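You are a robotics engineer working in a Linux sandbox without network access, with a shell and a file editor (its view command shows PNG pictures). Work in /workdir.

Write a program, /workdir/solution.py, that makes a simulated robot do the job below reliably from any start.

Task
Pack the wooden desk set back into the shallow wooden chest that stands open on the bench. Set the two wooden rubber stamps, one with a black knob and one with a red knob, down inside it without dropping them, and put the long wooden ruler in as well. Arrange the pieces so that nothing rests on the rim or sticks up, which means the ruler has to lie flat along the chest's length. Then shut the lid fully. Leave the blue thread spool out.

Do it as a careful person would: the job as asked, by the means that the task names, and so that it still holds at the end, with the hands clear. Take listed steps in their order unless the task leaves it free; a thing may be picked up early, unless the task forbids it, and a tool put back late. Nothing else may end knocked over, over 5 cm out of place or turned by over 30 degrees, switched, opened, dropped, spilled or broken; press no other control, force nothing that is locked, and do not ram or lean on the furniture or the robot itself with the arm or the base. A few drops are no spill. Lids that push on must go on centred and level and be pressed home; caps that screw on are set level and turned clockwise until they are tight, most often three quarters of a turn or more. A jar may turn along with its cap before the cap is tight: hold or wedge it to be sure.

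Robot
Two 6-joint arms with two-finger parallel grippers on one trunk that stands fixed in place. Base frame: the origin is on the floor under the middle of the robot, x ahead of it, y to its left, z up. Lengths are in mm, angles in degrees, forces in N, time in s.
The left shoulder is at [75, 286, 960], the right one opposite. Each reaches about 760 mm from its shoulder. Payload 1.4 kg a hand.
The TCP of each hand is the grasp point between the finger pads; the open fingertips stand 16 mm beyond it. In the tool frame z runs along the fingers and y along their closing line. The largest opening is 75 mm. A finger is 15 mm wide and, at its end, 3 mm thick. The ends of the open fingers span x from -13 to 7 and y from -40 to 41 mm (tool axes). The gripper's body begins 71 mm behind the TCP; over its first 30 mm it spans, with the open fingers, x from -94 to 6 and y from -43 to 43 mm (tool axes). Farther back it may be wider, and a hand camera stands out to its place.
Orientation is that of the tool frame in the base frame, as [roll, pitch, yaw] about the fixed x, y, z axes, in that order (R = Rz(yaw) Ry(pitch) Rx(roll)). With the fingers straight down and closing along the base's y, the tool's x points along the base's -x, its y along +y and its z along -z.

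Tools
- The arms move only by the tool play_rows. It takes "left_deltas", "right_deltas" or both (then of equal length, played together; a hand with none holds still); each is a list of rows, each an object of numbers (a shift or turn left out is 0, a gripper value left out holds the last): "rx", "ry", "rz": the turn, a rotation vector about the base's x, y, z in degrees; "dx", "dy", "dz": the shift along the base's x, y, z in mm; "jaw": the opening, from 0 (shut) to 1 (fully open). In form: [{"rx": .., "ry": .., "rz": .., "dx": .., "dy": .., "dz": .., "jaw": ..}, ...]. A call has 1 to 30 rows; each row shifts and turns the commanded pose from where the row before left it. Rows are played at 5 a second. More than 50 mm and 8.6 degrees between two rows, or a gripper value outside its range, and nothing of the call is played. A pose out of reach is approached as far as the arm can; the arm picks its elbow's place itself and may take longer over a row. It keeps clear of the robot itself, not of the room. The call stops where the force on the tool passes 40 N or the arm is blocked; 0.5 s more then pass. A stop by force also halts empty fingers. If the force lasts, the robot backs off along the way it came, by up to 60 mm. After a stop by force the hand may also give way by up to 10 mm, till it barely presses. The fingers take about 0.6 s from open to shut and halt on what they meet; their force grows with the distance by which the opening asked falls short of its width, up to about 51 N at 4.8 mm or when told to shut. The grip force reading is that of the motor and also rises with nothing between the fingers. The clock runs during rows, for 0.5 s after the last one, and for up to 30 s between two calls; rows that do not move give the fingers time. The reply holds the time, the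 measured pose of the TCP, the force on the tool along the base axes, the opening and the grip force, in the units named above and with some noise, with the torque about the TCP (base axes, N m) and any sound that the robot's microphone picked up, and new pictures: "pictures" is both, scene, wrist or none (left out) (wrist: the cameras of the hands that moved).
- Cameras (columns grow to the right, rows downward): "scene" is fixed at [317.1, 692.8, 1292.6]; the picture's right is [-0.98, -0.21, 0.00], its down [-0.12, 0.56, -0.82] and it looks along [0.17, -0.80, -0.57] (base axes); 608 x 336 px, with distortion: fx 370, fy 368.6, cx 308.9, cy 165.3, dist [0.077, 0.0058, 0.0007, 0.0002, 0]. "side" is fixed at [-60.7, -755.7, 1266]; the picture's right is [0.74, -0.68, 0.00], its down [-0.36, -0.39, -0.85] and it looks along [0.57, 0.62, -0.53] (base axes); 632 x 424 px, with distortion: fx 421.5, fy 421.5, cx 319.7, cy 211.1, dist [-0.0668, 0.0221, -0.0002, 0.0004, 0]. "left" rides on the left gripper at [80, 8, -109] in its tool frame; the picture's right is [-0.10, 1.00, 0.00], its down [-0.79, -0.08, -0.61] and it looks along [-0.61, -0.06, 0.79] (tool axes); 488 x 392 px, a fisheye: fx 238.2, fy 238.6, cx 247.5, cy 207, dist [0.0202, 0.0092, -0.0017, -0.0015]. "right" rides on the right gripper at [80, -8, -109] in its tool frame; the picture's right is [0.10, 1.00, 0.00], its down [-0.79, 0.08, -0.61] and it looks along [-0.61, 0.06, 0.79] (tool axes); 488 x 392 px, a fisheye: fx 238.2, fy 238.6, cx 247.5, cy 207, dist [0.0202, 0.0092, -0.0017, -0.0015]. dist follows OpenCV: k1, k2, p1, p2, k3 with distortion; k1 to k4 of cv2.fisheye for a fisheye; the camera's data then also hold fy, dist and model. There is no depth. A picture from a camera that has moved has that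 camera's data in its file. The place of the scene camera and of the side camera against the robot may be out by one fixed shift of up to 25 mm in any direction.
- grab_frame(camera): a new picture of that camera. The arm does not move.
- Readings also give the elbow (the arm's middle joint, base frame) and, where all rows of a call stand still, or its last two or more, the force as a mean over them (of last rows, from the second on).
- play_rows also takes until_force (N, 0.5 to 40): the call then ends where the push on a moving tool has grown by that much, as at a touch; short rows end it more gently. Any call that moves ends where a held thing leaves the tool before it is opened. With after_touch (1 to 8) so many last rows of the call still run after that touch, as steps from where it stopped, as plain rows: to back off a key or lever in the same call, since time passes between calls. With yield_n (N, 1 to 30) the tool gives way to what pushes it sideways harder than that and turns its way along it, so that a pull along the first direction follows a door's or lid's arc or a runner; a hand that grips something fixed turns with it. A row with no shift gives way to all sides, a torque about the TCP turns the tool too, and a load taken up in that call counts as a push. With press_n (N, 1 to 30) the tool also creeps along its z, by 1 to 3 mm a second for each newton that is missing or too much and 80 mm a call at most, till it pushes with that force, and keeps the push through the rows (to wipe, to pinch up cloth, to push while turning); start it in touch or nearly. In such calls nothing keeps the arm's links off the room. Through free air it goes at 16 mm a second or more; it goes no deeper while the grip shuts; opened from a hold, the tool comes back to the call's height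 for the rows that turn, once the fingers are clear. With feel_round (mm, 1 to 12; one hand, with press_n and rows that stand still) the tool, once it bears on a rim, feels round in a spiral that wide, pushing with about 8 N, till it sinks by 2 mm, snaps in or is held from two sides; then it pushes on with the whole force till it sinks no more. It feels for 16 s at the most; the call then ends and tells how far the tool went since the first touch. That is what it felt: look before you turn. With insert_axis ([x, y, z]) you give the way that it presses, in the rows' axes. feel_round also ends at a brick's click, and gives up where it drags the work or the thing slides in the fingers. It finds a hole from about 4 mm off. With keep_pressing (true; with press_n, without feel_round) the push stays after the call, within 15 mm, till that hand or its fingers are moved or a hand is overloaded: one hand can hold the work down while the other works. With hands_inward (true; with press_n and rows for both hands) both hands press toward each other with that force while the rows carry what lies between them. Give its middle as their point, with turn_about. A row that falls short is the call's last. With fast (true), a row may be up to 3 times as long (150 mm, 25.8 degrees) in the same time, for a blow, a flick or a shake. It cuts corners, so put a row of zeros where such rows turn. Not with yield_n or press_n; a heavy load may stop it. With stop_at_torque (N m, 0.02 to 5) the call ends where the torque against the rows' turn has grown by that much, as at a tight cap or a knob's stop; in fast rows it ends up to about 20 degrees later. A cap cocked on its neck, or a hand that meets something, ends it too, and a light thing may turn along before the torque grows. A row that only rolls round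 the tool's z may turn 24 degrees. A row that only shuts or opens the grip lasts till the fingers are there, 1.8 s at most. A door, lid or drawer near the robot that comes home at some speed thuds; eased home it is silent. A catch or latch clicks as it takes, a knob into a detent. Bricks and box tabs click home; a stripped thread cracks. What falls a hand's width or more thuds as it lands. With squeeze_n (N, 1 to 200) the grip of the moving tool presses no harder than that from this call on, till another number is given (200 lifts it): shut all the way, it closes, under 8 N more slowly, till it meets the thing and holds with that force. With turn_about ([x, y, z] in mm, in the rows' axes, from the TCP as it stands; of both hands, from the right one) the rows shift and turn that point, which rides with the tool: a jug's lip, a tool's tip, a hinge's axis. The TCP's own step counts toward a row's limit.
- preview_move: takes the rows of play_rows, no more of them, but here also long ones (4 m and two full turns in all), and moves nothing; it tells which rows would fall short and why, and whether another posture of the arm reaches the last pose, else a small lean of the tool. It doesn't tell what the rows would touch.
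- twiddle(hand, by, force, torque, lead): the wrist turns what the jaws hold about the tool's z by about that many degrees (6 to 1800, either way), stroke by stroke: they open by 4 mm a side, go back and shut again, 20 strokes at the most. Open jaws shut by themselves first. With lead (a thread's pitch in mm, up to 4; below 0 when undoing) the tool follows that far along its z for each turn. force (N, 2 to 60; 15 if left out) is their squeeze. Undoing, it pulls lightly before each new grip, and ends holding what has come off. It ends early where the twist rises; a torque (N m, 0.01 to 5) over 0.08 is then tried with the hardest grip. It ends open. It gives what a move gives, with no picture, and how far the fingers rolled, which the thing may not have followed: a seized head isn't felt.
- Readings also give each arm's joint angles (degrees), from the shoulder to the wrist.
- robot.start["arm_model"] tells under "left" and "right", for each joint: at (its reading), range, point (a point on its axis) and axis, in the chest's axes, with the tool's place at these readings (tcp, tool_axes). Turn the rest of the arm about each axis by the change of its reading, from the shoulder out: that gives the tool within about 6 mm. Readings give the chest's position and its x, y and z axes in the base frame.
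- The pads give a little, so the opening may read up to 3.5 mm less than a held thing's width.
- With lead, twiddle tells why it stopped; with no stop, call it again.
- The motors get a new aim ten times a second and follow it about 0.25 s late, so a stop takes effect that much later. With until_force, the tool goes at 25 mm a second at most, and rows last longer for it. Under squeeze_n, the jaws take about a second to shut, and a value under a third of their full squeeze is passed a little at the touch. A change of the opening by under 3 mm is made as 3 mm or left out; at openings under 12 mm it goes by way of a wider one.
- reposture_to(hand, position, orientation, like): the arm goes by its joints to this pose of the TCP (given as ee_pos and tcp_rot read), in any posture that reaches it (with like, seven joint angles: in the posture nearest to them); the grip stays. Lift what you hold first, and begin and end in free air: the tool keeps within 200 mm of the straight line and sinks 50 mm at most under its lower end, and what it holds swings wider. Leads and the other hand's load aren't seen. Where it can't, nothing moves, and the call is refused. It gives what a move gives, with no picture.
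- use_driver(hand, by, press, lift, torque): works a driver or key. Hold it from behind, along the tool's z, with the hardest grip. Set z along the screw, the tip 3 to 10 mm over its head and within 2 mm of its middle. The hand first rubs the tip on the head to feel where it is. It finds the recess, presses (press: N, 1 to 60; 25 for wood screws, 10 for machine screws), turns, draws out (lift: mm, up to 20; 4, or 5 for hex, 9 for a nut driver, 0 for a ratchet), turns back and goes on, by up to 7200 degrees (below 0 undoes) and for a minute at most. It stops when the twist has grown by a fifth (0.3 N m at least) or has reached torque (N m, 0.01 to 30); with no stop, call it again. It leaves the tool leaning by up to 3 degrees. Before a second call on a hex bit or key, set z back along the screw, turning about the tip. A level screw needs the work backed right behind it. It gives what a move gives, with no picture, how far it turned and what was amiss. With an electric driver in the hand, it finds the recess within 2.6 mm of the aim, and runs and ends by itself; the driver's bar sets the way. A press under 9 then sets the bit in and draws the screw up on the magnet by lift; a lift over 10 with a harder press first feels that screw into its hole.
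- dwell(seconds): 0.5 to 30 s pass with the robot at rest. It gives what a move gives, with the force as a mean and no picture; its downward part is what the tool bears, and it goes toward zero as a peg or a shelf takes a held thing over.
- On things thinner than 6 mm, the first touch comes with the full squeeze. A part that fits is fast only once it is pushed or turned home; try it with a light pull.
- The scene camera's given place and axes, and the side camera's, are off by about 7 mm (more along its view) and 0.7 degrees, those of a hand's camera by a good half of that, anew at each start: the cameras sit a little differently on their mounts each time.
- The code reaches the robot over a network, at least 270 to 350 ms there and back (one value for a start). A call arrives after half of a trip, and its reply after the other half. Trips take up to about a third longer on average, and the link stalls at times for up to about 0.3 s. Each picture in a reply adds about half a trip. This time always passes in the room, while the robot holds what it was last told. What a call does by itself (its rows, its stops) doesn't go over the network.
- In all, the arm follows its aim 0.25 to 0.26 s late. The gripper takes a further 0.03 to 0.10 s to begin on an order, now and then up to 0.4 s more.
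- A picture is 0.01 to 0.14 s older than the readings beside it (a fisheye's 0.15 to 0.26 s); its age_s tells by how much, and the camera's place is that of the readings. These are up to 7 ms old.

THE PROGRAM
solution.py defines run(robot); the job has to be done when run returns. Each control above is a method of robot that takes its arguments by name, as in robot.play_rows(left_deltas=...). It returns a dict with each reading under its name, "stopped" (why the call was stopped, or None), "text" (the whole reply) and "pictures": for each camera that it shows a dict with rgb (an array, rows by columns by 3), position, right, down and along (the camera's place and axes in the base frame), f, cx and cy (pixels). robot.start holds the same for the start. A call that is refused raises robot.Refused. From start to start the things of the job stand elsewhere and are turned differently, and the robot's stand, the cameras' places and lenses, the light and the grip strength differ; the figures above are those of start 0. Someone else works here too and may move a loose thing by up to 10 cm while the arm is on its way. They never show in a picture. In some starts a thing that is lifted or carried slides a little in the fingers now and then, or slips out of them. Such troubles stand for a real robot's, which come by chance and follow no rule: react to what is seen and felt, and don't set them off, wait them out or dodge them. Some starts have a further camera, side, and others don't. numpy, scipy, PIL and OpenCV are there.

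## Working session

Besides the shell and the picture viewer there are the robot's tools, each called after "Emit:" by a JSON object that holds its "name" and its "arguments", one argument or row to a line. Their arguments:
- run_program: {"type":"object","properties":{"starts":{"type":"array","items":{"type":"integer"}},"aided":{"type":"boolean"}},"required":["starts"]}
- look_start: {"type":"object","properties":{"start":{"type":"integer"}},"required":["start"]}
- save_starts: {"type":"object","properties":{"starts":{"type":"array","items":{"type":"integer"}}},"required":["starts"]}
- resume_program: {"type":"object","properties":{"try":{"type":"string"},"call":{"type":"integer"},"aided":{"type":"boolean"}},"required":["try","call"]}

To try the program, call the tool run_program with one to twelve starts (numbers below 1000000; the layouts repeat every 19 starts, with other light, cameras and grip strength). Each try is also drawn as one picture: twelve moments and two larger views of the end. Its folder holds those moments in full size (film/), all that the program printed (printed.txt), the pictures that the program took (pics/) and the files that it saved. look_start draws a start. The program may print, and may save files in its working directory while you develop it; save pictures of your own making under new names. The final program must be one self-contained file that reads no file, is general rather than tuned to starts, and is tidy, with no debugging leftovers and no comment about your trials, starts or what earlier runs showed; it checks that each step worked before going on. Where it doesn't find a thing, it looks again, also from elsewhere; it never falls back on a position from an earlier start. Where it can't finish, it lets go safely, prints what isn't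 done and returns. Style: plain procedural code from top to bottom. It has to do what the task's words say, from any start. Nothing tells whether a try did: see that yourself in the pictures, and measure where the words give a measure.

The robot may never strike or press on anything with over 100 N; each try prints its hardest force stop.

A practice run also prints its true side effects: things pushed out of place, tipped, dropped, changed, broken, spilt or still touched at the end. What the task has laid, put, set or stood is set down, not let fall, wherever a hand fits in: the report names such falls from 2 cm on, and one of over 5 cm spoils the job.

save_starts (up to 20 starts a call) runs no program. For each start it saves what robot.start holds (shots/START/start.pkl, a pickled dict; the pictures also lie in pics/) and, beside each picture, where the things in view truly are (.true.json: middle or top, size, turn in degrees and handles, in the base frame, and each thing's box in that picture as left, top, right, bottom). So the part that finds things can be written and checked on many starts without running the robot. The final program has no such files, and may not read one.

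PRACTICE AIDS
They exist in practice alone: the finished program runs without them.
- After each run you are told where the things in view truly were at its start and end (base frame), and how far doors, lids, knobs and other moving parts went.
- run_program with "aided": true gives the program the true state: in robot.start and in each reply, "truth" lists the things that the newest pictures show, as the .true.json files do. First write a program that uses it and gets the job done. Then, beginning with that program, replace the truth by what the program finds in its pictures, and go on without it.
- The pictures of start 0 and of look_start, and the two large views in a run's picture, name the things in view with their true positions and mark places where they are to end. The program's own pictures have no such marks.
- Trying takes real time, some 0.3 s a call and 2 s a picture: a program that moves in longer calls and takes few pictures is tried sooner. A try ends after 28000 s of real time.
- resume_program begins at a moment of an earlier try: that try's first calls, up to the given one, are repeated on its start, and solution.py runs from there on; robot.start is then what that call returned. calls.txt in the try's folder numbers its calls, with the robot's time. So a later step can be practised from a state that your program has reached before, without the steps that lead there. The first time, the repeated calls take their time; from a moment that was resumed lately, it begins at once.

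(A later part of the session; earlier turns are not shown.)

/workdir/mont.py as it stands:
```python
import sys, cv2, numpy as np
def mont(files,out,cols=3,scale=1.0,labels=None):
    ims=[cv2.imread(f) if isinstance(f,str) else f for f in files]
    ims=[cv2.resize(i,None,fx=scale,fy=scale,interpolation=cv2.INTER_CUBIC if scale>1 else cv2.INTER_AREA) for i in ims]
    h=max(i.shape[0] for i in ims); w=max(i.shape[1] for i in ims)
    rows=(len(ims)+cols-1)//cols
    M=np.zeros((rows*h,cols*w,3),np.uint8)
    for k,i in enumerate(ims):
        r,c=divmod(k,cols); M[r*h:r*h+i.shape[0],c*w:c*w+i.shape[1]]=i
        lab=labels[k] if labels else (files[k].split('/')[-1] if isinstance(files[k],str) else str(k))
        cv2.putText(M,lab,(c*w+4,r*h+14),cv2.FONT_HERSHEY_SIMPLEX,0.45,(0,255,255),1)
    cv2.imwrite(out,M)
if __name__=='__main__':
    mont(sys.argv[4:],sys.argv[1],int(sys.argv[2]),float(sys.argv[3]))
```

```bash
cd /workdir && cat src/b_find.py src/d_things.py; cat dev/log.py; cat mkexp.py x1.py t55.py ed.py
```

```text
def colour_logs(arm, view, blur):
    """Logarithms of red, green and blue, freed of the camera's colour cast."""
    colour = cv2.GaussianBlur(view["colour"], (0, 0), blur) / hand_grey(arm, view)
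    return np.log(colour + 4).astype(np.float32).transpose(2, 0, 1)


def on_level(camera, rays, height):
    return camera[0] + rays * ((height - camera[0][2]) / np.minimum(rays[..., 2:], -0.05))


def find_chest(arm, view):
    """Starts the arm's model anew from the chest's purple lining, if the edges then match better."""
    red, green, blue = colour_logs(arm, view, 2)
    purple = ((red - green > 0.12) & (blue - green > -0.03) & (view["free"] > 0)).astype(np.uint8)
    count, labels, stats, _ = cv2.connectedComponentsWithStats(
        cv2.morphologyEx(purple, cv2.MORPH_OPEN, np.ones((5, 5))))
    if count < 2 or stats[1:, 4].max() < 1500:
        return
    rows, columns = 3 * np.array(np.nonzero(view["free"][::3, ::3]))
    seen = labels[rows, columns] == 1 + stats[1:, 4].argmax()
    pixels = np.c_[columns, rows]

    guess = {**arm, "errors": np.r_[np.zeros(9), arm["errors"][9:]], "doubt": arm["doubt"].copy()}
    guess["doubt"][:9], guess["doubt"][:, :9] = 0, 0
    guess["doubt"][:9, :9] = np.diag(ERROR_SPREAD[:9] ** 2)
    camera = camera_pose(guess, guess["errors"])
    guess["errors"][6:9] = -camera[0] - 600 * pixel_rays(view, camera, pixels[seen].mean(0))
    for _ in range(8):
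        camera = camera_pose(guess, guess["errors"])
        rays = pixel_rays(view, camera, pixels)
        expected = first_hit(camera[0], rays, chest_boxes())[1] == 4
        if expected.sum() < 20:
            return
        got, want = (on_level(camera, rays[part], FLOOR) for part in (seen, expected))
        spreads = [np.cov(patch[:, :2].T) for patch in (got, want)]
        angles = [np.degrees(np.arctan2(2 * s[0, 1], s[1, 1] - s[0, 0])) / 2 for s in spreads]
        scale = (np.linalg.det(spreads[1]) / np.linalg.det(spreads[0])) ** 0.25
        place = want.mean(0) + turn((angles[0] - angles[1]) * Z) @ (camera[0] - got.mean(0)) * scale
        guess["errors"][0] += angles[0] - angles[1]
        guess["errors"][6:9] += place - camera_pose(guess, guess["errors"])[0]

    tries = [calibrated(guess, view, widths)
             for widths in ((8, 5, 3, 2, 1.5, 1), (5, 3, 3, 2, 1.5, 1), (3, 3, 2, 2, 1.5, 1))]
    rough = max(tries, key=lambda result: result[1])[0]
    better, quality = calibrated({**rough, "doubt": guess["doubt"]}, view, SEARCHES[-1])
    if quality > max(FAIR_MATCH, view["quality"] + 0.1):
        arm.update(errors=better["errors"], doubt=0.9 * better["doubt"] + 0.1 * guess["doubt"])
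        view.update(quality=quality, camera=camera_pose(arm, arm["errors"]))


def find_fingertips(arm, view):
    """Corrects the camera's mount by where the two grey fingertips show; True if both do."""
    red, green, _ = colour_logs(arm, view, 0.7)
    grey = np.clip(0.2 - (red - green), 0, 0.2)
    window = np.dstack(np.meshgrid(np.arange(-96, 96), np.arange(-75, 117))) / 3
    tips, misses = [], []
    for finger in hand_outline(arm["gap"])[:2]:
        corners = project(view, mounted(arm, arm["errors"]), finger)
        pixel = corners[:4].mean(0)
        shape = np.zeros((96, 96), np.float32)
        for piece in (corners[:8], corners[4:12]):
            cv2.fillConvexPoly(shape, cv2.convexHull(np.rint((piece - pixel) * 3 + [48, 27]).astype(np.int32)), 1)
        match = cv2.matchTemplate(sample(grey, pixel + window), shape, cv2.TM_CCOEFF_NORMED)
        _, likeness, _, best = cv2.minMaxLoc(match)
        if likeness < 0.8:
            return False
        tips.append(finger[:4].mean(0))
        misses += [(best[0] - 48) / 3, (best[1] - 48) / 3]
    now = project(view, mounted(arm, arm["errors"]), np.array(tips))
    slopes = np.array([(project(view, mounted(arm, arm["errors"] + 0.01 * e), np.array(tips)) - now).ravel() / 0.01
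                       for e in np.eye(15)]).T
    gain = arm["doubt"] @ slopes.T @ np.linalg.inv(slopes @ arm["doubt"] @ slopes.T + 0.8 * np.eye(4))
    arm["errors"] = arm["errors"] + gain @ misses
    arm["doubt"] = arm["doubt"] - gain @ slopes @ arm["doubt"]
    return True


# ------------------------------------------------------------------ seeing things

def in_chest(places):
    return (np.abs(places[..., 0]) < HALF_X - WALL) & (np.abs(places[..., 1]) < HALF_Y - WALL)


def in_sight(view, points):
    """Which points the picture shows, hidden by neither the hand nor the chest."""
    camera, flat = view["camera"], points.reshape(-1, 3)
    free = first_hit(camera[0], unit(flat - camera[0]), chest_boxes())[0]
    clear = (free > np.linalg.norm(flat - camera[0], axis=1) - 2).reshape(points.shape[:-1])
    return clear & (sample(view["free"], project(view, camera, points)) > 0.5)


def ground(cell):
    """A grid of places on the bench and on the chest's floor."""
    x, y = np.meshgrid(np.arange(-BENCH_HALF, BENCH_HALF, cell), np.arange(WORK_END, -WORK_END, cell))
    places = np.dstack([x, y, 0 * x])
    places[in_chest(places), 2] = FLOOR
    return places


def tints(arm, view, blur):
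    """Brightness, red over green, and green over blue, as logarithms."""
    red, green, blue = colour_logs(arm, view, blur)
    return np.dstack([green, red - green, green - blue])


def knob_outline(camera, places):
    """Points on the outlines of knobs on stamps at these places, and their outward normals."""
    sight = unit(places + KNOB_HEIGHT * Z - camera[0])[:, None]
    side = unit(np.cross(sight, Z))
    angles = np.radians(np.arange(0, 360, 22.5))[:, None]
    normals = np.cos(angles) * side + np.sin(angles) * np.cross(side, sight)
    heights, radii = np.array(KNOB_SHAPE)[1:].T
    level = normals * [1, 1, 0]
    ring = (normals[..., 2:] * heights + np.linalg.norm(level, axis=-1, keepdims=True) * radii).argmax(-1)
    bulb = heights[ring, None] * Z + radii[ring, None] * unit(level)
    levels = np.array([24.0, 30, 36, 44, 50, 55, 65])[:, None]
    flanks = [levels * Z + s * side * np.interp(levels, *np.array(KNOB_SHAPE).T) for s in (-1, 1)]
    return (places[:, None] + np.concatenate([bulb, *flanks], 1),
            np.concatenate([normals, *(s * side + 0 * levels for s in (-1, 1))], 1))


def ramp(values, none, full):
    return np.clip((values - none) / (full - none), 0, 1)


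def looks_like(colours, name):
    """How much these tints look like the paint of a knob, like pale wood or like blue thread, from 0 to 1."""
    light, reddish, yellowish = np.moveaxis(colours, -1, 0)
    if name == "red":
        return ramp(reddish, 0.45, 0.9) * ramp(reddish - yellowish, 0.45, 0.8)
    if name == "black":
        return ramp(np.hypot(reddish, yellowish + 0.04), 0.36, 0.2) * ramp(light, 4.8, 4.4)
    if name == "blue":
        return ramp(reddish + yellowish, -0.3, -0.6)
    return ramp(reddish - yellowish, 0.22, 0.1) * ramp(light, 3.4, 3.8) * ramp(yellowish, -0.15, -0.05)


def outline_steps(view, colours, places, margin):
    """How clearly the colour changes at each bit of the outlines of knobs at these places, from 0 to 1."""
    points, normals = knob_outline(view["camera"], places)
    inner, outer = (project(view, view["camera"], points + s * margin * normals) for s in (-1, 1))
    step = np.linalg.norm((sample(colours, outer) - sample(colours, inner)) * [1, 2, 2], axis=2)
    return step / (step + 0.35) * sample(view["free"], outer)


def stamp_likeness(view, colours, places, colour):
    """How much these places show a knob of this colour, clear all round, on a block of paler wood."""
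    def seen(offsets):
        return sample(colours, project(view, view["camera"], places[:, None] + offsets))

    knob = seen([height * Z for height in (24, 32, 40, 48, 56)]
                + [52 * Z + 7 * turn(angle * Z) @ X for angle in range(0, 360, 90)])
    spokes = np.array([radius * turn(angle * Z) @ X for radius in (12.5, 27) for angle in range(0, 180, 15)])
    sides = [seen(20 * Z + s * spokes) for s in (-1, 1)]
    light = np.median(knob[..., 0], axis=1)[:, None]
    block = np.minimum(*(looks_like(side, "pale") * ramp(side[..., 0] - light, 0.2, 0.6) for side in sides))
    closed = np.percentile(outline_steps(view, colours, places, 3.5)[:, :16], 25, axis=1)
    return closed * looks_like(knob, colour).mean(1) ** 2 * np.sort(block, axis=1)[:, -3:].mean(1)


def fit_knob(view, colours, place):
    """A stamp's place moved till the knob's outline fits the picture, and how well it then fits."""
    sight, level = unit(place + KNOB_HEIGHT * Z - view["camera"][0]), place[2]
    side = unit(np.cross(sight, Z))
    steps = np.array(list(itertools.product(range(-3, 4), repeat=3))) @ [side, np.cross(side, sight), 3 * sight]
    for size, margin in ((1.5, 2.5), (0.6, 1.5), (0.3, 1.2)):
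        places = place + size * steps
        fit = outline_steps(view, colours, places, margin).mean(1) - ((places[:, 2] - level) / 30) ** 2
        place = places[fit.argmax()]
    return place, fit.max()


def find_stamp(arm, view, colour, before=None):
    """Where the foot of the upright stamp with this knob is, near where it was before, or None."""
    camera, places, colours = view["camera"], ground(3), tints(arm, view, 1.0)
    knobs = places + 50 * Z
    coloured = looks_like(sample(colours, project(view, camera, knobs)), colour) > 0.3
    if before is not None:
        coloured &= np.linalg.norm(places - before, axis=2) < 130
    places = places[coloured & (np.linalg.norm(knobs - camera[0], axis=2) < SIGHT)][:30000]
    if not len(places):
        return None
    seen = in_sight(view, places[:, None] + [22 * Z, KNOB_HEIGHT * Z]).all(1)
    likeness = stamp_likeness(view, colours, places, colour) * seen
    place, fit = fit_knob(view, tints(arm, view, 0.7), places[likeness.argmax()])
    view["dbg"], view["dbg2"] = likeness.max(), fit
    return place if fit > 0.45 and likeness.max() > (0.3 if colour == "black" else 0.15) else None


def find_spool(arm, view):
    """Where the spool stands on the bench, known by its pale top and the blue thread below, or None."""
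    camera, places = view["camera"], ground(3)
    near = (np.linalg.norm(places - camera[0], axis=2) < SIGHT) & (unit(places - camera[0])[..., 2] < -0.5)
    places = places[near & in_sight(view, places + SPOOL_HEIGHT / 2 * Z) & ~in_chest(places)][:30000]
    if not len(places):
        return None
    toward = unit((camera[0] - places) * [1, 1, 0])
    thread = np.stack([places + height * Z + 14 * toward @ turn(angle * Z)
                       for height in (7, 14, 21, 28) for angle in (-50, -25, 0, 25, 50)], 1)
    top = places[:, None] + [SPOOL_HEIGHT * Z + 10 * turn(angle * Z) @ X for angle in range(0, 360, 45)]
    colours = tints(arm, view, 0.7)
    blue, pale = (looks_like(sample(colours, project(view, camera, points)), name).mean(1)
                  for points, name in ((thread, "blue"), (top, "pale")))
    likeness = blue * pale ** 2
    view["dbg"] = likeness.max()
    return places[likeness.argmax()] if likeness.max() > 0.25 else None


def ruler_signs(strips, cell, inside):
    """For a map whose rows run along a ruler: how much each cell looks like the ruler's middle line.

    In the chest the ruler is a pale band. On the bench it shows by a dark scale at one edge,
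    a mottled row of numbers, and the other edge; there is one result for either way round.
    """
    def beside(values, offset):
        return np.roll(values, -round(offset / cell), 0)

    run = (round(10 / cell) | 1, 1)
    values, known = cv2.blur(strips, run).transpose(2, 0, 1)
    clear = np.minimum.reduce([beside(known, offset) for offset in (-15, 0, 15)]) > 0.9
    if inside:
        band = np.minimum.reduce([beside(values, offset) for offset in (-13, 0, 13)])
        return [clear * (2 * band - beside(values, -21) - beside(values, 21) - 0.6)]
    dark = np.clip(np.minimum(beside(values, -5), beside(values, 5)) - values, -0.03, 0.2) / 0.12
    mottled = cv2.blur(np.abs(strips[..., 0] - values), run).clip(0, 0.08) / 0.12
    signs = []
    for s in (-1, 1):
        edge, numbers, scale = (beside(dark, s * offset) for offset in (-17, 2.3, 15))
        signs.append(clear * (np.minimum(numbers, scale + 0.15).clip(max=1) + 0.3 * (scale + edge) - 0.25
                              + beside(mottled, 2.3 * s) - beside(mottled, 15 * s)))
    return signs


def scan_for_ruler(arm, view, middle, reach, cell, headings, pull=0.0):
    """The best fitting ruler within reach of a place, and its score."""
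    steps = np.arange(-reach, reach + cell / 2, cell)
    grid = np.dstack([*np.meshgrid(steps, steps), np.zeros((len(steps), len(steps)))])
    points, inside = middle + 3 * Z + grid, middle[2] > 0
    colours = sample(tints(arm, view, 0.6), project(view, view["camera"], points))
    rays = points - view["camera"][0]
    known = in_sight(view, points) & (in_chest(points) == inside) & (np.abs(points[..., 0]) < BENCH_HALF)
    known &= (np.linalg.norm(rays, axis=2) < SIGHT + 60) & (unit(rays)[..., 2] < -0.35)
    pale = looks_like(colours, "pale")
    if not inside:
        known &= (points[..., 1] > WORK_END) & (cv2.blur(pale, (5, 5)) > 0.7) & (colours[..., 0] > 4.1)
    flat = np.dstack([pale if inside else colours[..., 0], known]).astype(np.float32)
    best = (0.0, None)
    for heading in headings:
        spin = cv2.getRotationMatrix2D((len(steps) / 2 - 0.5,) * 2, heading, 1)
        for signs in ruler_signs(cv2.warpAffine(flat, spin, flat.shape[:2]), cell, inside):
            score = cv2.blur(signs, (round((RULER_LENGTH - 6) / cell) | 1, 1), borderType=cv2.BORDER_CONSTANT)
            score -= np.abs(steps) * pull
            if score.max() > best[0]:
                offset = grid.reshape(-1, 3)[score.argmax()]
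                best = (score.max(), np.r_[middle + turn(heading * Z) @ offset, heading])
    return best


def find_ruler(arm, view, before=None):
    """The flat lying ruler's middle and heading, or None. An end out of sight is taken to be as before."""
    ahead = on_level(view["camera"], unit(view["camera"][1][:, 2] - Z), 0)
    levels = ([0, ahead[1], 0], [0, 0, FLOOR])
    score, ruler = max((scan_for_ruler(arm, view, np.array(middle, float), 330, 2.0, range(0, 180, 2))
                        for middle in levels), key=lambda result: result[0])
    if ruler is None:
        return None
    along = turn(ruler[3] * Z) @ X
    slide = 0 if before is None else (before - ruler)[:3] @ along
    middle = ruler[:3] + (slide * along if abs(slide) < 130 else 0)
    score, ruler = scan_for_ruler(arm, view, middle, 270, 1.0, ruler[3] + np.arange(-2, 2.1, 0.33), 0.0005)
    view["dbg"] = score
    return ruler if score > 0.5 else None


# ---- development harness
import pickle as _pk, sys as _sys
_LOG=[]; _S={'truth':{}, 'c':None,'looks':[]}
np.set_printoptions(linewidth=200,suppress=True,precision=1)
def _digest(r):
    T=r.get('truth') if isinstance(r,dict) else None
    if not T: return
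    t=_S['truth']
    for e in T:
        if e['name']=='silverware chest' and 'top' in e and _S['c'] is None: _S['c']=np.array([*e['top'][:2],455.])
    c=_S['c']; st=[e for e in T if e['name']=='rubber stamp']; _S['now']=set()
    for i,e in enumerate(st):
        p=np.array(e['centre'])-c
        if len(st)==2: n=COLOURS[i]
        else: n=min(COLOURS,key=lambda k:np.linalg.norm(t[k]['p']-p) if k in t else 1e9)
        t[n]=dict(p=p,yaw=e['yaw'],tilt=e['tilt'],foot=e['foot_top_z'][0]-455); _S['now'].add(n)
    for e in T:
        if e['name']=='ruler': t['ruler']=dict(p=np.array(e['centre'])-c,yaw=e['yaw'],tilt=e['tilt'],foot=e['foot_top_z'][0]-455); _S['now'].add('ruler')
        if e['name']=='silverware chest lid': t['lid']=e['now']
        if e['name']=='silverware chest' and 'top' in e: t['chest']=(np.array(e['top'][:2])-c[:2],e['yaw'])
def _state():
    t=_S['truth']
    return ' '.join('%s(%d,%d,%d y%d t%d)'%(n[:2],*t[n]['p'][:2],t[n]['foot'],t[n]['yaw'],t[n]['tilt']) for n in('black','red','ruler') if n in t)+(' lid %s'%t['lid'] if 'lid' in t else '')+(' CHEST %s %s'%t['chest'] if 'chest' in t and (np.abs(t['chest'][0]).max()>0 or t['chest'][1]!=-90) else '')
class _Robot:
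    def __init__(s,r): s.r=r; s.start=r.start; s.Refused=r.Refused; _digest(r.start); s.n=0
    def __getattr__(s,name):
        def f(**k):
            r=getattr(s.r,name)(**k); s.n+=1; _digest(r); _S['t']=r.get('t',_S.get('t')); _S['n']=s.n
            if r.get('stopped'): _p('STOP',r['stopped'][8:90],_state())
            _watch()
            for l in r.get('text','').split('\n'):
                if 'heard' in l: _p('HEARD',l[l.index('heard'):][:80])
                elif ':' not in l[:24] and 'joints allow' not in l and 'picture' not in l and 'stopped' not in l and l.strip(): _p('NOTE',l[:170])
            _LOG.append((name,k,{a:b for a,b in r.items() if a!='pictures'}))
            return r
        return f
_OUT=[]
def _watch():
    t=_S['truth']; old=_S.setdefault('old',{})
    for n in('black','red','ruler'):
        if n in t:
            o=old.get(n); old[n]=t[n]
            if o and o['foot']<15 and t[n]['foot']<15 and np.linalg.norm(o['p']-t[n]['p'])>15: _p('MOVED',n,o['p'][:2],t[n]['p'][:2],t[n]['yaw'])
            if o and t[n]['tilt']>14 and abs(o['tilt']-t[n]['tilt'])>6 and n!='ruler': _p('TILT',n,t[n]['tilt'])
def _p(*a): _OUT.append('[%s %s] '%(_S.get('n',0),_S.get('t',0))+' '.join(str(x) for x in a))
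def _short(x):
    if isinstance(x,dict): return x['side'] if 'side' in x else ('%.2f/%.2f'%(x.get('dbg',0),x.get('dbg2',0)) if 'rgb' in x else '')
    if isinstance(x,np.ndarray): return str(x) if x.ndim==1 else 'R'
    if isinstance(x,(list,tuple)): return '('+','.join(_short(y) for y in x)+')' if len(x)<8 else '..'
    if isinstance(x,float): return '%.1f'%x
    return '' if callable(x) else str(x)
def _trace(name):
    f=globals()[name]
    def g(*a,**k):
        r=f(*a,**k); arm=a[0] if isinstance(a[0],dict) and 'side' in a[0] else None
        _p(name,*[_short(x) for x in a if not isinstance(x,list)],'->',_short(r),('at %s gap %s'%(tool_pose(arm)[0],arm['gap'])) if arm and 'find' not in name else ''); return r
    globals()[name]=g
_look=look
def look(arm,*a,**k):
    p0=tool_pose(arm)[0]; v=_look(arm,*a,**k); p1=tool_pose(arm)[0]
    _S['looks'].append(dict(n=_S['n'],arm={k:v for k,v in arm.items() if k!='robot'},view={k:x for k,x in v.items() if k in('rgb','f','fy','cx','cy','dist','camera','quality')},truth={k:x for k,x in _S['truth'].items()},caller=_sys._getframe(1).f_code.co_name))
    _p('  look#%d'%(len(_S['looks'])-1),arm['side'],p1,'q %.2f'%v['quality'],'inn',p1-p0,'gap',arm['gap'],_state()); return v
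_go=go
def go(arm,pos,rot,*a,**k):
    n=_S.get('n',0); r=_go(arm,pos,rot,*a,**k); p,R=tool_pose(arm)
    _p('    go',pos,r,'calls',_S.get('n',0)-n,'err',p-pos,turn_vector(R@rot.T)); return r
for _n in _TRACE: _trace(_n)
_run=run
def run(robot):
    try: _run(_Robot(robot))
    finally:
        _p('END',_state()); open('trace.txt','w').write('\n'.join(_OUT)+'\n')
        _pk.dump(dict(log=_LOG,looks=_S['looks'],c=_S['c']),open('log.pkl','wb'))
        print('t',_S.get('t'),'calls',_S.get('n'),'looks',len(_S['looks']),[l[:110] for l in _OUT if any(w in l for w in('STOP','HEARD','NOTE','MOVED','TILT'))][:8])
# mkexp.py RUN CALL body.py : solution.py = sources + arm state at that call + experiment body
from lib import *
import subprocess
D=load_run(sys.argv[1]); n=int(sys.argv[2]); arms={}
for l in D['looks']:
    if l['n']<=n: arms[l['arm']['side']]=l['arm']
subprocess.run(['./build.sh','final'])
s=open('solution.py').read()
st={k:dict(side=k,base=a['base'].tolist(),errors=a['errors'].tolist(),doubt=a['doubt'].tolist(),m0=a['mount'][0].tolist(),m1=a['mount'][1].tolist()) for k,a in arms.items()}
s+='''

_ST=%r
_C=np.array(%r)
np.set_printoptions(linewidth=200,suppress=True,precision=1)
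def restore(robot):
    arms={}
    for k,a in _ST.items():
        arm=dict(robot=robot,side=k,base=np.array(a['base']),errors=np.array(a['errors']),doubt=np.array(a['doubt']),mount=(np.array(a['m0']),np.array(a['m1'])),tips_found=True)
        take_readings(arm,robot.start); arms[k]=arm
    return arms
_play=play; _T={}
def play(arm,rows,**k):
    r=_play(arm,rows,**k); _T['r']=r
    for e in r.get('truth',[]):
        if e['name']=='ruler': _T['ruler']=np.r_[(np.array(e['centre'])-_C)[:2],0,e['yaw']%%180]
    return r
def show(arm,label=''):
    r=_T['r']; pos,rot=tool_pose(arm); sd=arm['side']
    print(label,'tip',pos+TIP*rot[:,2],'J',np.array(r[sd+'_joint angles'])[[1,3,4]],'F',np.array(r[sd+'_ft_force']),arm['gap'],'ru',_T.get('ruler',np.zeros(4))[[0,1,3]],(r['stopped'] or '')[18:70])
'''%(st,D['c'].tolist())+open(sys.argv[3]).read()
open('solution.py','w').write(s)
def give(arm,pos):
    way=pos-arm["base"]-arm["errors"][6:9]
    return unit(np.cross(way,np.cross(Z,way)))
def run(robot):
    arm=restore(robot)['right']; play(arm,[{"dx":0.}]); show(arm,'start')
    for lean,off,press in ((38,-4,18),(33,-4,18),(44,24,18),(38,-2,18),(44,-2,12),(28,0,18)):
        ruler=_T['ruler']; rot=pointing(ruler[3]-90,lean); pos=ruler[:3]+[off,0,5]-TIP*rot[:,2]; u=give(arm,pos)
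        print('== lean',lean,'off',off,'strain',strain(arm,pos,rot))
        go(arm,pos+70*Z,rot,8)
        move(arm,pos+25*u,rot,10); show(arm,'hover')
        move(arm,pos-press*u,rot,6); show(arm,'press')
        for i in range(2):
            play(arm,[{"dx":-4.}]*3); show(arm,'drag')
        shift(arm,35*u+30*Z,10); show(arm,'lift')
from lib import *
# per call: command, estimated fingertip, joints, force, true ruler
D=load_run(sys.argv[1]); a,b=int(sys.argv[2]),int(sys.argv[3]); c=D['c']
for n,(name,k,r) in list(enumerate(D['log'],1))[a-1:b]:
    side='left' if 'left_deltas' in k else 'right'
    arm=dict([l for l in D['looks'] if l['n']<=n and l['arm']['side']==side][-1]['arm']); take_readings(arm,r)
    rows=k[side+'_deltas']; cmd=np.array([[x.get(q,0) for q in('dx','dy','dz','rx','ry','rz')] for x in rows]).sum(0)
    pos,rot=tool_pose(arm); th=[e for e in r.get('truth',[]) if e['name']=='ruler']
    s='ruler %s y%d t%d'%((np.array(th[0]['centre'])-c)[:2],th[0]['yaw'],th[0]['tilt']) if th else ''
    J=np.array(r[side+'_joint angles'])[[0,1,3,4,5]]
    print(n,len(rows),cmd[:3],'tip',pos+TIP*rot[:,2],'J',J,'F',np.array(r[side+'_ft_force']),arm['gap'],s,(r['stopped'] or '')[18:60])
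import re
def sub(path,old,new):
    s=open(path).read(); assert s.count(old)==1,(path,old,s.count(old)); open(path,'w').write(s.replace(old,new))
def fn(path,name,new):
    s=open(path).read(); m=re.search(r'^def %s\(.*?(?=^\n\n(?:def |# ---|class )|\Z)'%name,s,re.S|re.M); assert m,name
    open(path,'w').write(s[:m.start()]+new.lstrip('\n')+s[m.end():])
A,B,C,D,E=('src/'+n+'.py' for n in('a_core','b_find','c_move','d_things','e_job'))
```

```bash
cd /workdir && ls runs | tail -40; ls runs/019_start125; cat t48.py; cat lib.py
```

```text
014_start106
014_start107
014_start108
014_start109
014_start110
014_start111
014_start112
014_start113
014_start114
014_start115
014_start116
015_start106
016_start106
016_start108
016_start117
016_start118
016_start119
016_start120
016_start121
016_start122
016_start123
016_start124
016_start125
016_start126
017_start119
018_start125
019_start117
019_start118
019_start119
019_start121
019_start122
019_start124
019_start125
019_start126
019_start127
019_start128
019_start129
019_start130
020_start117
021_start117
calls.txt
film
film.png
log.pkl
pics
printed.txt
solution.py
trace.txt
from lib import *
from multiprocessing import Pool
import copy
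def pool_arms():
    out=[]
    for run in sorted(glob.glob('/workdir/runs/01[2346]_*')):
        D=load_run(run); arms={}
        for l in D['looks'][:7]: arms[l['arm']['side']]=l['arm']
        out.append((run[-8:],D['c'],arms))
    return out
def moved(c,arms,cx,cy):
    A={k:copy.deepcopy(arms[k]) for k in('left','right')}
    for a in A.values(): a['errors'][6:8]+=c[:2]-[cx,cy]
    return A
def sim(arms,things):
    s=''; t0=time.process_time()
    for colour in COLOURS:
        for _ in range(4):
            if stamp_packed(things[colour]): break
            p=plan_stamp(arms,things,colour)
            if p is None: return s+' FAIL '+colour
            arm,pick,spot,put=p; b=obstacles(things,colour); h=hand_points(STAMP_GAP)
            s+=' %s%s(%d,%d)l%d[%d,%d]'%(colour[0],arm['side'][0].upper(),*spot[:2],round(np.degrees(np.arccos(-pick[2,2]))),100/risk(arm,things[colour]+60*Z,pick,h,b),100/risk(arm,spot+60*Z,put,h,b)); things[colour]=spot
    arm=arms['right']
    for _ in range(3):
        p=plan_ruler(arm,things)
        if p is None: return s+' FAIL ruler'
        place,hold,x,roll=p
        if place is things['ruler']: break
        s+=' drag(%d,h%d)'%(place[0],place[3]); things['ruler']=place.astype(float)
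    b=obstacles(things)
    s+=' %s x%d r%d [%d,%d]'%(hold,x,roll,100/risk(arm,*pinch_pose(place-[0,0,6,0],*hold),hand_points(54),b),100/risk(arm,*pinch_pose(laying(x,roll),*hold,roll),hand_points(44),b))
    return s+' %.0fs'%(time.process_time()-t0)
def std(): return dict(black=np.array([-100.,-326,0]),red=np.array([-100.,-446,0]),spool=np.array([-100.,-565,0]),ruler=np.array([0,-426,0,90.]))
def f(a):
    (name,c,arms),(cx,cy)=a
    A=moved(c,arms,cx,cy)
    return '%s %d,%d j4 %.1f/%.1f'%(name[-3:],cx,cy,A['right']['errors'][3],A['left']['errors'][3])+sim(A,std())
if __name__=='__main__':
    P_=sorted(pool_arms(),key=lambda r:r[2]['right']['errors'][3])
    print([round(float(r[2]['right']['errors'][3]),1) for r in P_])
    jobs=[(r,l) for l in((540,185),(540,85),(490,85),(440,85),(440,-15)) for r in (P_[0],P_[1],P_[2],P_[10],P_[-1])]
    with Pool(2) as P:
        for s in P.map(f,jobs): print(s)
import glob,pickle,sys,time
for f in sorted(glob.glob('/workdir/src/[a-z]_*.py')): exec(compile(open(f).read(),f,'exec'))
from mont import mont
np.set_printoptions(linewidth=200,suppress=True,precision=1)
def bgr(pic,sc=1):
    i=np.ascontiguousarray(pic['rgb'][...,::-1])
    return cv2.resize(i,None,fx=sc,fy=sc,interpolation=cv2.INTER_CUBIC) if sc!=1 else i.copy()
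def dots(i,uv,sc=1,col=(0,255,0),r=14):
    for u in np.reshape(uv,(-1,2)):
        if np.abs(u).max()<3000: cv2.circle(i,tuple((((u+.5)*sc-.5)*16).astype(int)),r,col,-1,cv2.LINE_AA,4)
    return i
def load_start(s): return pickle.load(open(f'/workdir/shots/{s}/start.pkl','rb'))
def chest_of(s):
    import json
    for f in glob.glob(f'/workdir/shots/{s}/pics/*.true.json'):
        d=json.load(open(f)); d=d if isinstance(d,list) else d.get('things',d.get('truth'))
        for t in d:
            if t['name']=='silverware chest': return np.array([*t['top'][:2],455.])

class FakeRobot:
    def __init__(s,start): s.start=start
def load_run(n):
    d=glob.glob(f'/workdir/runs/{n}*')[0] if not n.startswith('/') else n
    return pickle.load(open(d+'/log.pkl','rb'))
def view_of(l):
    v=new_view(l['arm'],l['view']); v['quality']=l['view']['quality']; return v
def overlay(l,sc=1,lid=92,cam=None):
    v=view_of(l); i=bgr(v,sc); i=(255*(i/255)**0.7).astype(np.uint8)
    dots(i,visible_edges(v,cam or v['camera'])[1],sc,r=10); return i
```

```bash
cd /workdir && grep -n "plan_ruler\|drag_ruler\|pinch_ruler\|hover_over\|STOP\|MOVED" runs/019_start125/trace.txt | cut -c1-200; echo; grep -n "plan_ruler\|drag_ruler\|pinch_ruler\|hover_over\|STOP\|MOVED" runs/019_start129/trace.txt | cut -c1-200
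```

```text
103:[99 171.0] plan_ruler right  -> ([ -60. -402.    0.   90.],(100,25),-24,30) at [-262.5 -520.6  531.4] gap 56.2
115:[114 196.8] hover_over_ruler right   -> True at [ -15.9 -431.    31.2] gap 75.1
116:[115 201.1] MOVED ruler [   0. -425.] [ -37. -399.] -90.0
117:[116 202.7] drag_ruler right  [ -60. -402.    0.   90.] -> None at [ -62.9 -402.2   46.9] gap 75.1
120:[119 207.3] plan_ruler right  -> ([ -60. -402.    0.   90.],(100,25),-24,30) at [ -61.6 -402.3  176. ] gap 75.1
128:[125 218.5] hover_over_ruler right   -> True at [ -54.1 -407.6   31.4] gap 75.1
129:[126 221.9] MOVED ruler [ -44. -400.] [ -27. -398.] -90.0
130:[127 223.5] MOVED ruler [ -27. -398.] [ -51. -402.] -88.0
131:[127 223.5] drag_ruler right  [ -60. -402.    0.   90.] -> None at [ -68.4 -408.1   34.8] gap 75.1
134:[130 228.3] plan_ruler right  -> ([ -40. -402.    0.   82.],(100,25),-24,30) at [ -66.7 -406.7  175.2] gap 75.1
142:[138 241.8] hover_over_ruler right   -> True at [ -60.5 -408.1   31.4] gap 75.1
143:[139 245.7] MOVED ruler [ -51. -402.] [ -23. -398.] -93.0
144:[140 247.3] MOVED ruler [ -23. -398.] [ -43. -401.] -92.0
145:[140 247.3] drag_ruler right  [ -40. -402.    0.   82.] -> None at [ -50.5 -406.5   39.2] gap 75.1
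148:[143 251.9] plan_ruler right  -> ([ -40. -402.    0.   82.],(100,25),-24,30) at [ -49.6 -402.   174.6] gap 75.1
156:[149 263.2] hover_over_ruler right   -> True at [ -54.4 -405.5   31.6] gap 75.1
157:[150 266.9] MOVED ruler [ -43. -401.] [ -20. -400.] -94.0
158:[151 268.5] MOVED ruler [ -20. -400.] [ -38. -404.] -93.0
159:[151 268.5] drag_ruler right  [ -40. -402.    0.   82.] -> None at [ -46.3 -405.1   37.1] gap 75.1
162:[154 273.1] plan_ruler right  -> ([ -40. -402.    0.   82.],(100,25),-24,30) at [ -46.9 -402.9  176.6] gap 75.1
170:[162 286.2] hover_over_ruler right   -> False at [ -45.7 -409.6   31.6] gap 75.1
171:[162 286.2] drag_ruler right  [ -40. -402.    0.   82.] -> None at [ -45.7 -409.6   31.6] gap 75.1
174:[165 292.4] plan_ruler right  -> ([ -40. -402.    0.   82.],(100,25),-20,30) at [ -52.4 -411.2  163.2] gap 75.1
185:[180 314.0] hover_over_ruler right   -> True at [ -46.4 -405.4   32. ] gap 75.1
186:[182 319.0] drag_ruler right  [ -40. -402.    0.   82.] -> None at [ -42.1 -401.3   47.7] gap 75.1
189:[185 323.6] plan_ruler right  -> ([ -40. -402.    0.   82.],(100,25),-20,30) at [ -39.3 -399.5  175.7] gap 75.1
197:[191 334.8] hover_over_ruler right   -> True at [ -45.9 -405.4   30. ] gap 75.1
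198:[192 338.3] MOVED ruler [ -38. -403.] [ -20. -402.] -95.0
199:[193 339.9] MOVED ruler [ -20. -402.] [ -37. -405.] -94.0
200:[193 339.9] drag_ruler right  [ -40. -402.    0.   82.] -> None at [ -46.9 -405.9   39.4] gap 75.1
203:[196 344.5] plan_ruler right  -> ([ -40. -402.    0.   82.],(100,25),-20,30) at [ -46.2 -404.8  174.1] gap 75.1
211:[202 355.3] hover_over_ruler right   -> True at [ -45.7 -408.4   31.6] gap 75.1
212:[203 358.6] MOVED ruler [ -37. -405.] [ -15. -404.] -95.0
213:[204 360.2] MOVED ruler [ -15. -404.] [ -34. -406.] -94.0
214:[204 360.2] drag_ruler right  [ -40. -402.    0.   82.] -> None at [ -45.2 -404.1   36. ] gap 75.1
217:[207 364.8] plan_ruler right  -> ([ -40. -402.    0.   82.],(100,25),-20,30) at [ -45.2 -404.2  174.5] gap 75.1
225:[213 375.8] hover_over_ruler right   -> True at [ -41.3 -408.6   31.8] gap 75.1
226:[215 380.7] MOVED ruler [ -23. -404.] [ -42. -407.] -94.0
227:[215 380.7] drag_ruler right  [ -40. -402.    0.   82.] -> None at [ -47.2 -406.1   39.5] gap 75.1
230:[218 385.3] plan_ruler right  -> ([ -40. -402.    0.   82.],(100,25),-20,30) at [ -46.4 -405.9  175. ] gap 75.1
238:[229 401.6] hover_over_ruler right   -> True at [ -49.4 -410.6   31.7] gap 75.1
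239:[231 406.7] drag_ruler right  [ -40. -402.    0.   82.] -> None at [ -37.8 -404.1   49.1] gap 75.1

77:[64 113.0] plan_ruler right  -> ([  -1.  -430.5    0.    90. ],(40,5),-48,0) at [  51.7 -161.5  165.6] gap 56.4
82:[70 127.5] MOVED ruler [   0. -425.] [ -17. -480.] -90.0
89:[76 135.2] hover_over_ruler right   -> True at [ -15.3 -473.    30.9] gap 53.5
90:[79 141.2] pinch_ruler right  (40,5) -> True at [  -8.7 -474.9   17.6] gap 32.9
95:[90 161.8] STOP in row 2 (right hand): the arm was blocked; the commanded pose is now the measured bl(56,-69,12 y-94 t0) re(55,-161,12 y-93 t0) ru(-43,-87,12 y-91 t15) lid 92.0
101:[103 180.6] STOP in row 1 (right hand): the arm was blocked; the commanded pose is now the measured bl(56,-69,12 y-94 t0) re(55,-161,12 y-93 t0) ru(-44,-88,12 y-90 t15) lid 92.0
107:[116 199.3] STOP in row 2 (right hand): the arm was blocked; the commanded pose is now the measured bl(56,-69,12 y-94 t0) re(55,-161,12 y-93 t0) ru(-46,-91,12 y-91 t15) lid 92.0
116:[127 219.3] plan_ruler right  -> ([ -16.9 -486.3    0.    88.7],(40,5),-48,0) at [ -22.3 -473.   164.6] gap 44.0
124:[136 234.1] hover_over_ruler right   -> True at [ -17.6 -528.1   28.8] gap 54.0
125:[139 240.7] pinch_ruler right  (40,5) -> True at [ -11.1 -530.4   16.7] gap 33.2
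```

```bash
cd /workdir && for s in 117 118 119 121 122 124 126 127 128 130; do echo == $s; grep -n "plan_ruler\|drag_ruler\|pinch_ruler\|STOP\|MOVED" runs/019_start$s/trace.txt | cut -c1-170 | head -14; done
```

```text
== 117
101:[83 152.5] plan_ruler right  -> ([ -50. -402.    0.   90.],(60,10),-20,25) at [-256.7 -413.4  531.4] gap 55.7
107:[90 169.1] MOVED ruler [   0. -425.] [  64. -445.] -92.0
108:[91 170.2] MOVED ruler [  64. -445.] [  86. -452.] -94.0
113:[95 174.5] drag_ruler right  [ -50. -402.    0.   90.] -> None at [  -8.8 -429.9   30.2] gap 74.7
116:[98 181.0] plan_ruler right  -> ([ -50. -402.    0.   90.],(60,10),-20,25) at [ -15.1 -429.2  165. ] gap 74.7
123:[107 201.3] drag_ruler right  [ -50. -402.    0.   90.] -> None at [ -73.3 -399.9   33.5] gap 74.7
126:[110 206.3] plan_ruler right  -> ([ -50. -402.    0.   90.],(60,10),-20,25) at [ -72.7 -399.1  174. ] gap 74.7
134:[118 222.2] drag_ruler right  [ -50. -402.    0.   90.] -> None at [  55.  -454.8   28.5] gap 74.7
137:[121 227.3] plan_ruler right  -> ([ -50. -402.    0.   90.],(60,10),-20,25) at [  64.4 -455.4  178.6] gap 74.7
145:[134 247.4] drag_ruler right  [ -50. -402.    0.   90.] -> None at [  70.9 -455.9   41.9] gap 74.7
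148:[137 252.2] plan_ruler right  -> ([ -50. -402.    0.   90.],(60,10),-20,25) at [  80.  -457.4  180.4] gap 74.7
155:[149 275.2] drag_ruler right  [ -50. -402.    0.   90.] -> None at [ -68.6 -401.9   39.3] gap 74.7
158:[152 280.0] plan_ruler right  -> ([ -40. -402.    0.   90.],(60,10),-20,25) at [ -70.1 -401.   173.1] gap 74.7
165:[160 295.4] STOP in row 5 (right hand): the force on the tool passed its limit at 40 N (the reading bl(57,-160,12 y-91 t0) re(57,156,12 y-3 t0) ru(105,-454,0 y-95 t0)
== 118
81:[70 118.2] plan_ruler right  -> ([  -1.  -429.4    0.    90. ],(60,10),-48,0) at [  55.3 -161.1  164. ] gap 55.6
90:[80 139.3] pinch_ruler right  (60,10) -> True at [  11.9 -495.3   17.3] gap 32.9
== 119
77:[60 107.2] plan_ruler right  -> ([  -1.  -430.6    0.    90. ],(40,5),-48,0) at [  55.6 -160.   166.1] gap 56.1
86:[70 128.4] pinch_ruler right  (40,5) -> True at [   4.3 -475.3   15.1] gap 33.0
== 121
77:[60 107.3] plan_ruler right  -> ([  -1.  -431.5    0.    90. ],(60,10),-40,5) at [  52.9 -161.8  162. ] gap 55.4
86:[70 127.6] pinch_ruler right  (60,10) -> True at [  10.3 -499.2   18.6] gap 33.0
87:[71 129.4] MOVED ruler [  11. -425.] [ -11. -421.] -91.0
== 122
101:[88 160.1] plan_ruler right  -> ([ -40. -402.    0.   90.],(80,15),-44,5) at [-257.5 -413.8  528.3] gap 55.9
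111:[97 182.1] MOVED ruler [   0. -425.] [  -2. -402.] -89.0
112:[98 184.0] MOVED ruler [  -2. -402.] [ -41. -398.] -89.0
113:[98 184.0] drag_ruler right  [ -40. -402.    0.   90.] -> None at [ -53.2 -402.    37. ] gap 74.9
116:[101 188.9] plan_ruler right  -> ([ -39.9 -402.     0.    91.3],(80,15),-44,5) at [ -50.5 -402.   174.4] gap 74.9
125:[111 211.7] pinch_ruler right  (80,15) -> True at [ -34.3 -488.4   15. ] gap 32.9
== 124
126:[112 204.9] plan_ruler right  -> ([ -40. -402.    0.   90.],(100,20),-20,25) at [-253.9 -520.2  529.3] gap 55.9
136:[121 226.5] MOVED ruler [   0. -425.] [  -8. -404.] -89.0
137:[122 228.2] MOVED ruler [  -8. -404.] [ -38. -406.] -86.0
138:[122 228.2] drag_ruler right  [ -40. -402.    0.   90.] -> None at [ -47.7 -407.3   38.6] gap 74.9
141:[125 233.0] plan_ruler right  -> ([ -37.8 -409.9    0.    94. ],(100,20),-20,25) at [ -46.9 -406.9  174.3] gap 74.9
150:[138 259.1] MOVED ruler [ -37. -406.] [ -19. -404.] -81.0
151:[139 260.4] pinch_ruler right  (100,20) -> False at [ -15.2 -515.6   19. ] gap 0.4
154:[142 266.4] plan_ruler right  -> ([ -20. -402.    0.   82.],(100,20),-20,25) at [ -23.2 -515.7  157.8] gap 44.1
163:[154 290.5] MOVED ruler [ -33. -405.] [  -6. -402.] -86.0
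164:[155 292.1] MOVED ruler [  -6. -402.] [ -28. -404.] -86.0
165:[155 292.1] drag_ruler right  [ -20. -402.    0.   82.] -> None at [ -34.9 -406.5   34.5] gap 74.9
168:[158 297.0] plan_ruler right  -> ([ -40. -402.    0.   90.],(100,20),-20,25) at [ -32.3 -404.6  176.5] gap 74.9
177:[172 320.9] drag_ruler right  [ -40. -402.    0.   90.] -> None at [ -38.  -404.2   50.3] gap 74.9
180:[175 325.7] plan_ruler right  -> ([ -33.9 -405.8    0.    92. ],(100,20),-20,25) at [ -37.1 -402.8  173.5] gap 74.9
== 126
77:[59 109.2] plan_ruler right  -> ([  -1.  -427.5    0.    90. ],(60,10),-48,0) at [  53.4 -160.9  165.9] gap 56.5
86:[69 130.4] pinch_ruler right  (60,10) -> True at [   8.2 -496.    15.9] gap 32.8
113:[127 228.1] STOP in row 23 (left hand): the force on the tool passed its limit at 40 N (the reading bl(55,-71,12 y-65 t0) re(55,-161,12 y-96 t0) ru(-49,-48,12 y-89 t0
== 127
100:[89 157.6] plan_ruler right  -> ([ -50. -402.    0.   90.],(60,10),-20,25) at [-255.3 -416.5  533.5] gap 56.1
110:[100 181.4] MOVED ruler [   0. -425.] [  -6. -408.] -88.0
111:[101 183.0] MOVED ruler [  -6. -408.] [ -46. -405.] -92.0
112:[101 183.0] drag_ruler right  [ -50. -402.    0.   90.] -> None at [ -63.8 -404.5   36. ] gap 74.6
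115:[104 187.7] plan_ruler right  -> ([ -47.2 -406.1    0.    88.3],(60,10),-20,25) at [ -63.7 -403.   177.2] gap 74.6
127:[120 217.5] MOVED ruler [ -45. -405.] [ -18. -407.] -91.0
128:[121 218.7] pinch_ruler right  (60,10) -> False at [ -34.5 -476.1   21. ] gap 0.0
131:[124 224.8] plan_ruler right  -> ([ -50. -402.    0.   90.],(60,10),-20,25) at [ -42.  -475.   159.2] gap 43.9
140:[134 246.5] MOVED ruler [  -8. -404.] [ -48. -400.] -91.0
141:[134 246.5] drag_ruler right  [ -50. -402.    0.   90.] -> None at [ -60.2 -403.3   36.4] gap 74.9
144:[137 251.2] plan_ruler right  -> ([ -49.1 -403.     0.    89. ],(60,10),-20,25) at [ -58.5 -403.1  175.3] gap 74.9
153:[150 276.9] MOVED ruler [ -48. -400.] [ -22. -401.] -90.0
154:[151 278.2] pinch_ruler right  (60,10) -> False at [ -36.3 -469.8   20.9] gap 0.0
157:[154 283.2] plan_ruler right  -> ([ -37.6 -407.9    0.    87. ],(60,10),-20,25) at [ -43.9 -468.9  157.8] gap 43.9
== 128
124:[114 200.3] plan_ruler right  -> ([ -30. -402.    0.   90.],(100,20),-24,20) at [-253.7 -514.9  529.3] gap 55.8
134:[128 226.9] MOVED ruler [   0. -425.] [ -11. -403.] -89.0
135:[129 228.5] MOVED ruler [ -11. -403.] [ -31. -402.] -89.0
136:[129 228.5] drag_ruler right  [ -30. -402.    0.   90.] -> None at [ -34.2 -405.6   43.4] gap 74.8
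139:[132 233.3] plan_ruler right  -> ([ -29.9 -406.     0.    91.7],(100,20),-24,20) at [ -34.5 -403.5  175.1] gap 74.8
148:[142 254.5] pinch_ruler right  (100,20) -> True at [ -23.6 -517.7   13. ] gap 32.8
== 130
77:[60 107.5] plan_ruler right  -> ([  -3.  -430.7    0.    90. ],(40,5),-48,0) at [  53.6 -162.6  164.3] gap 56.6
86:[71 130.3] pinch_ruler right  (40,5) -> True at [   3.9 -474.2   14.3] gap 33.0
```

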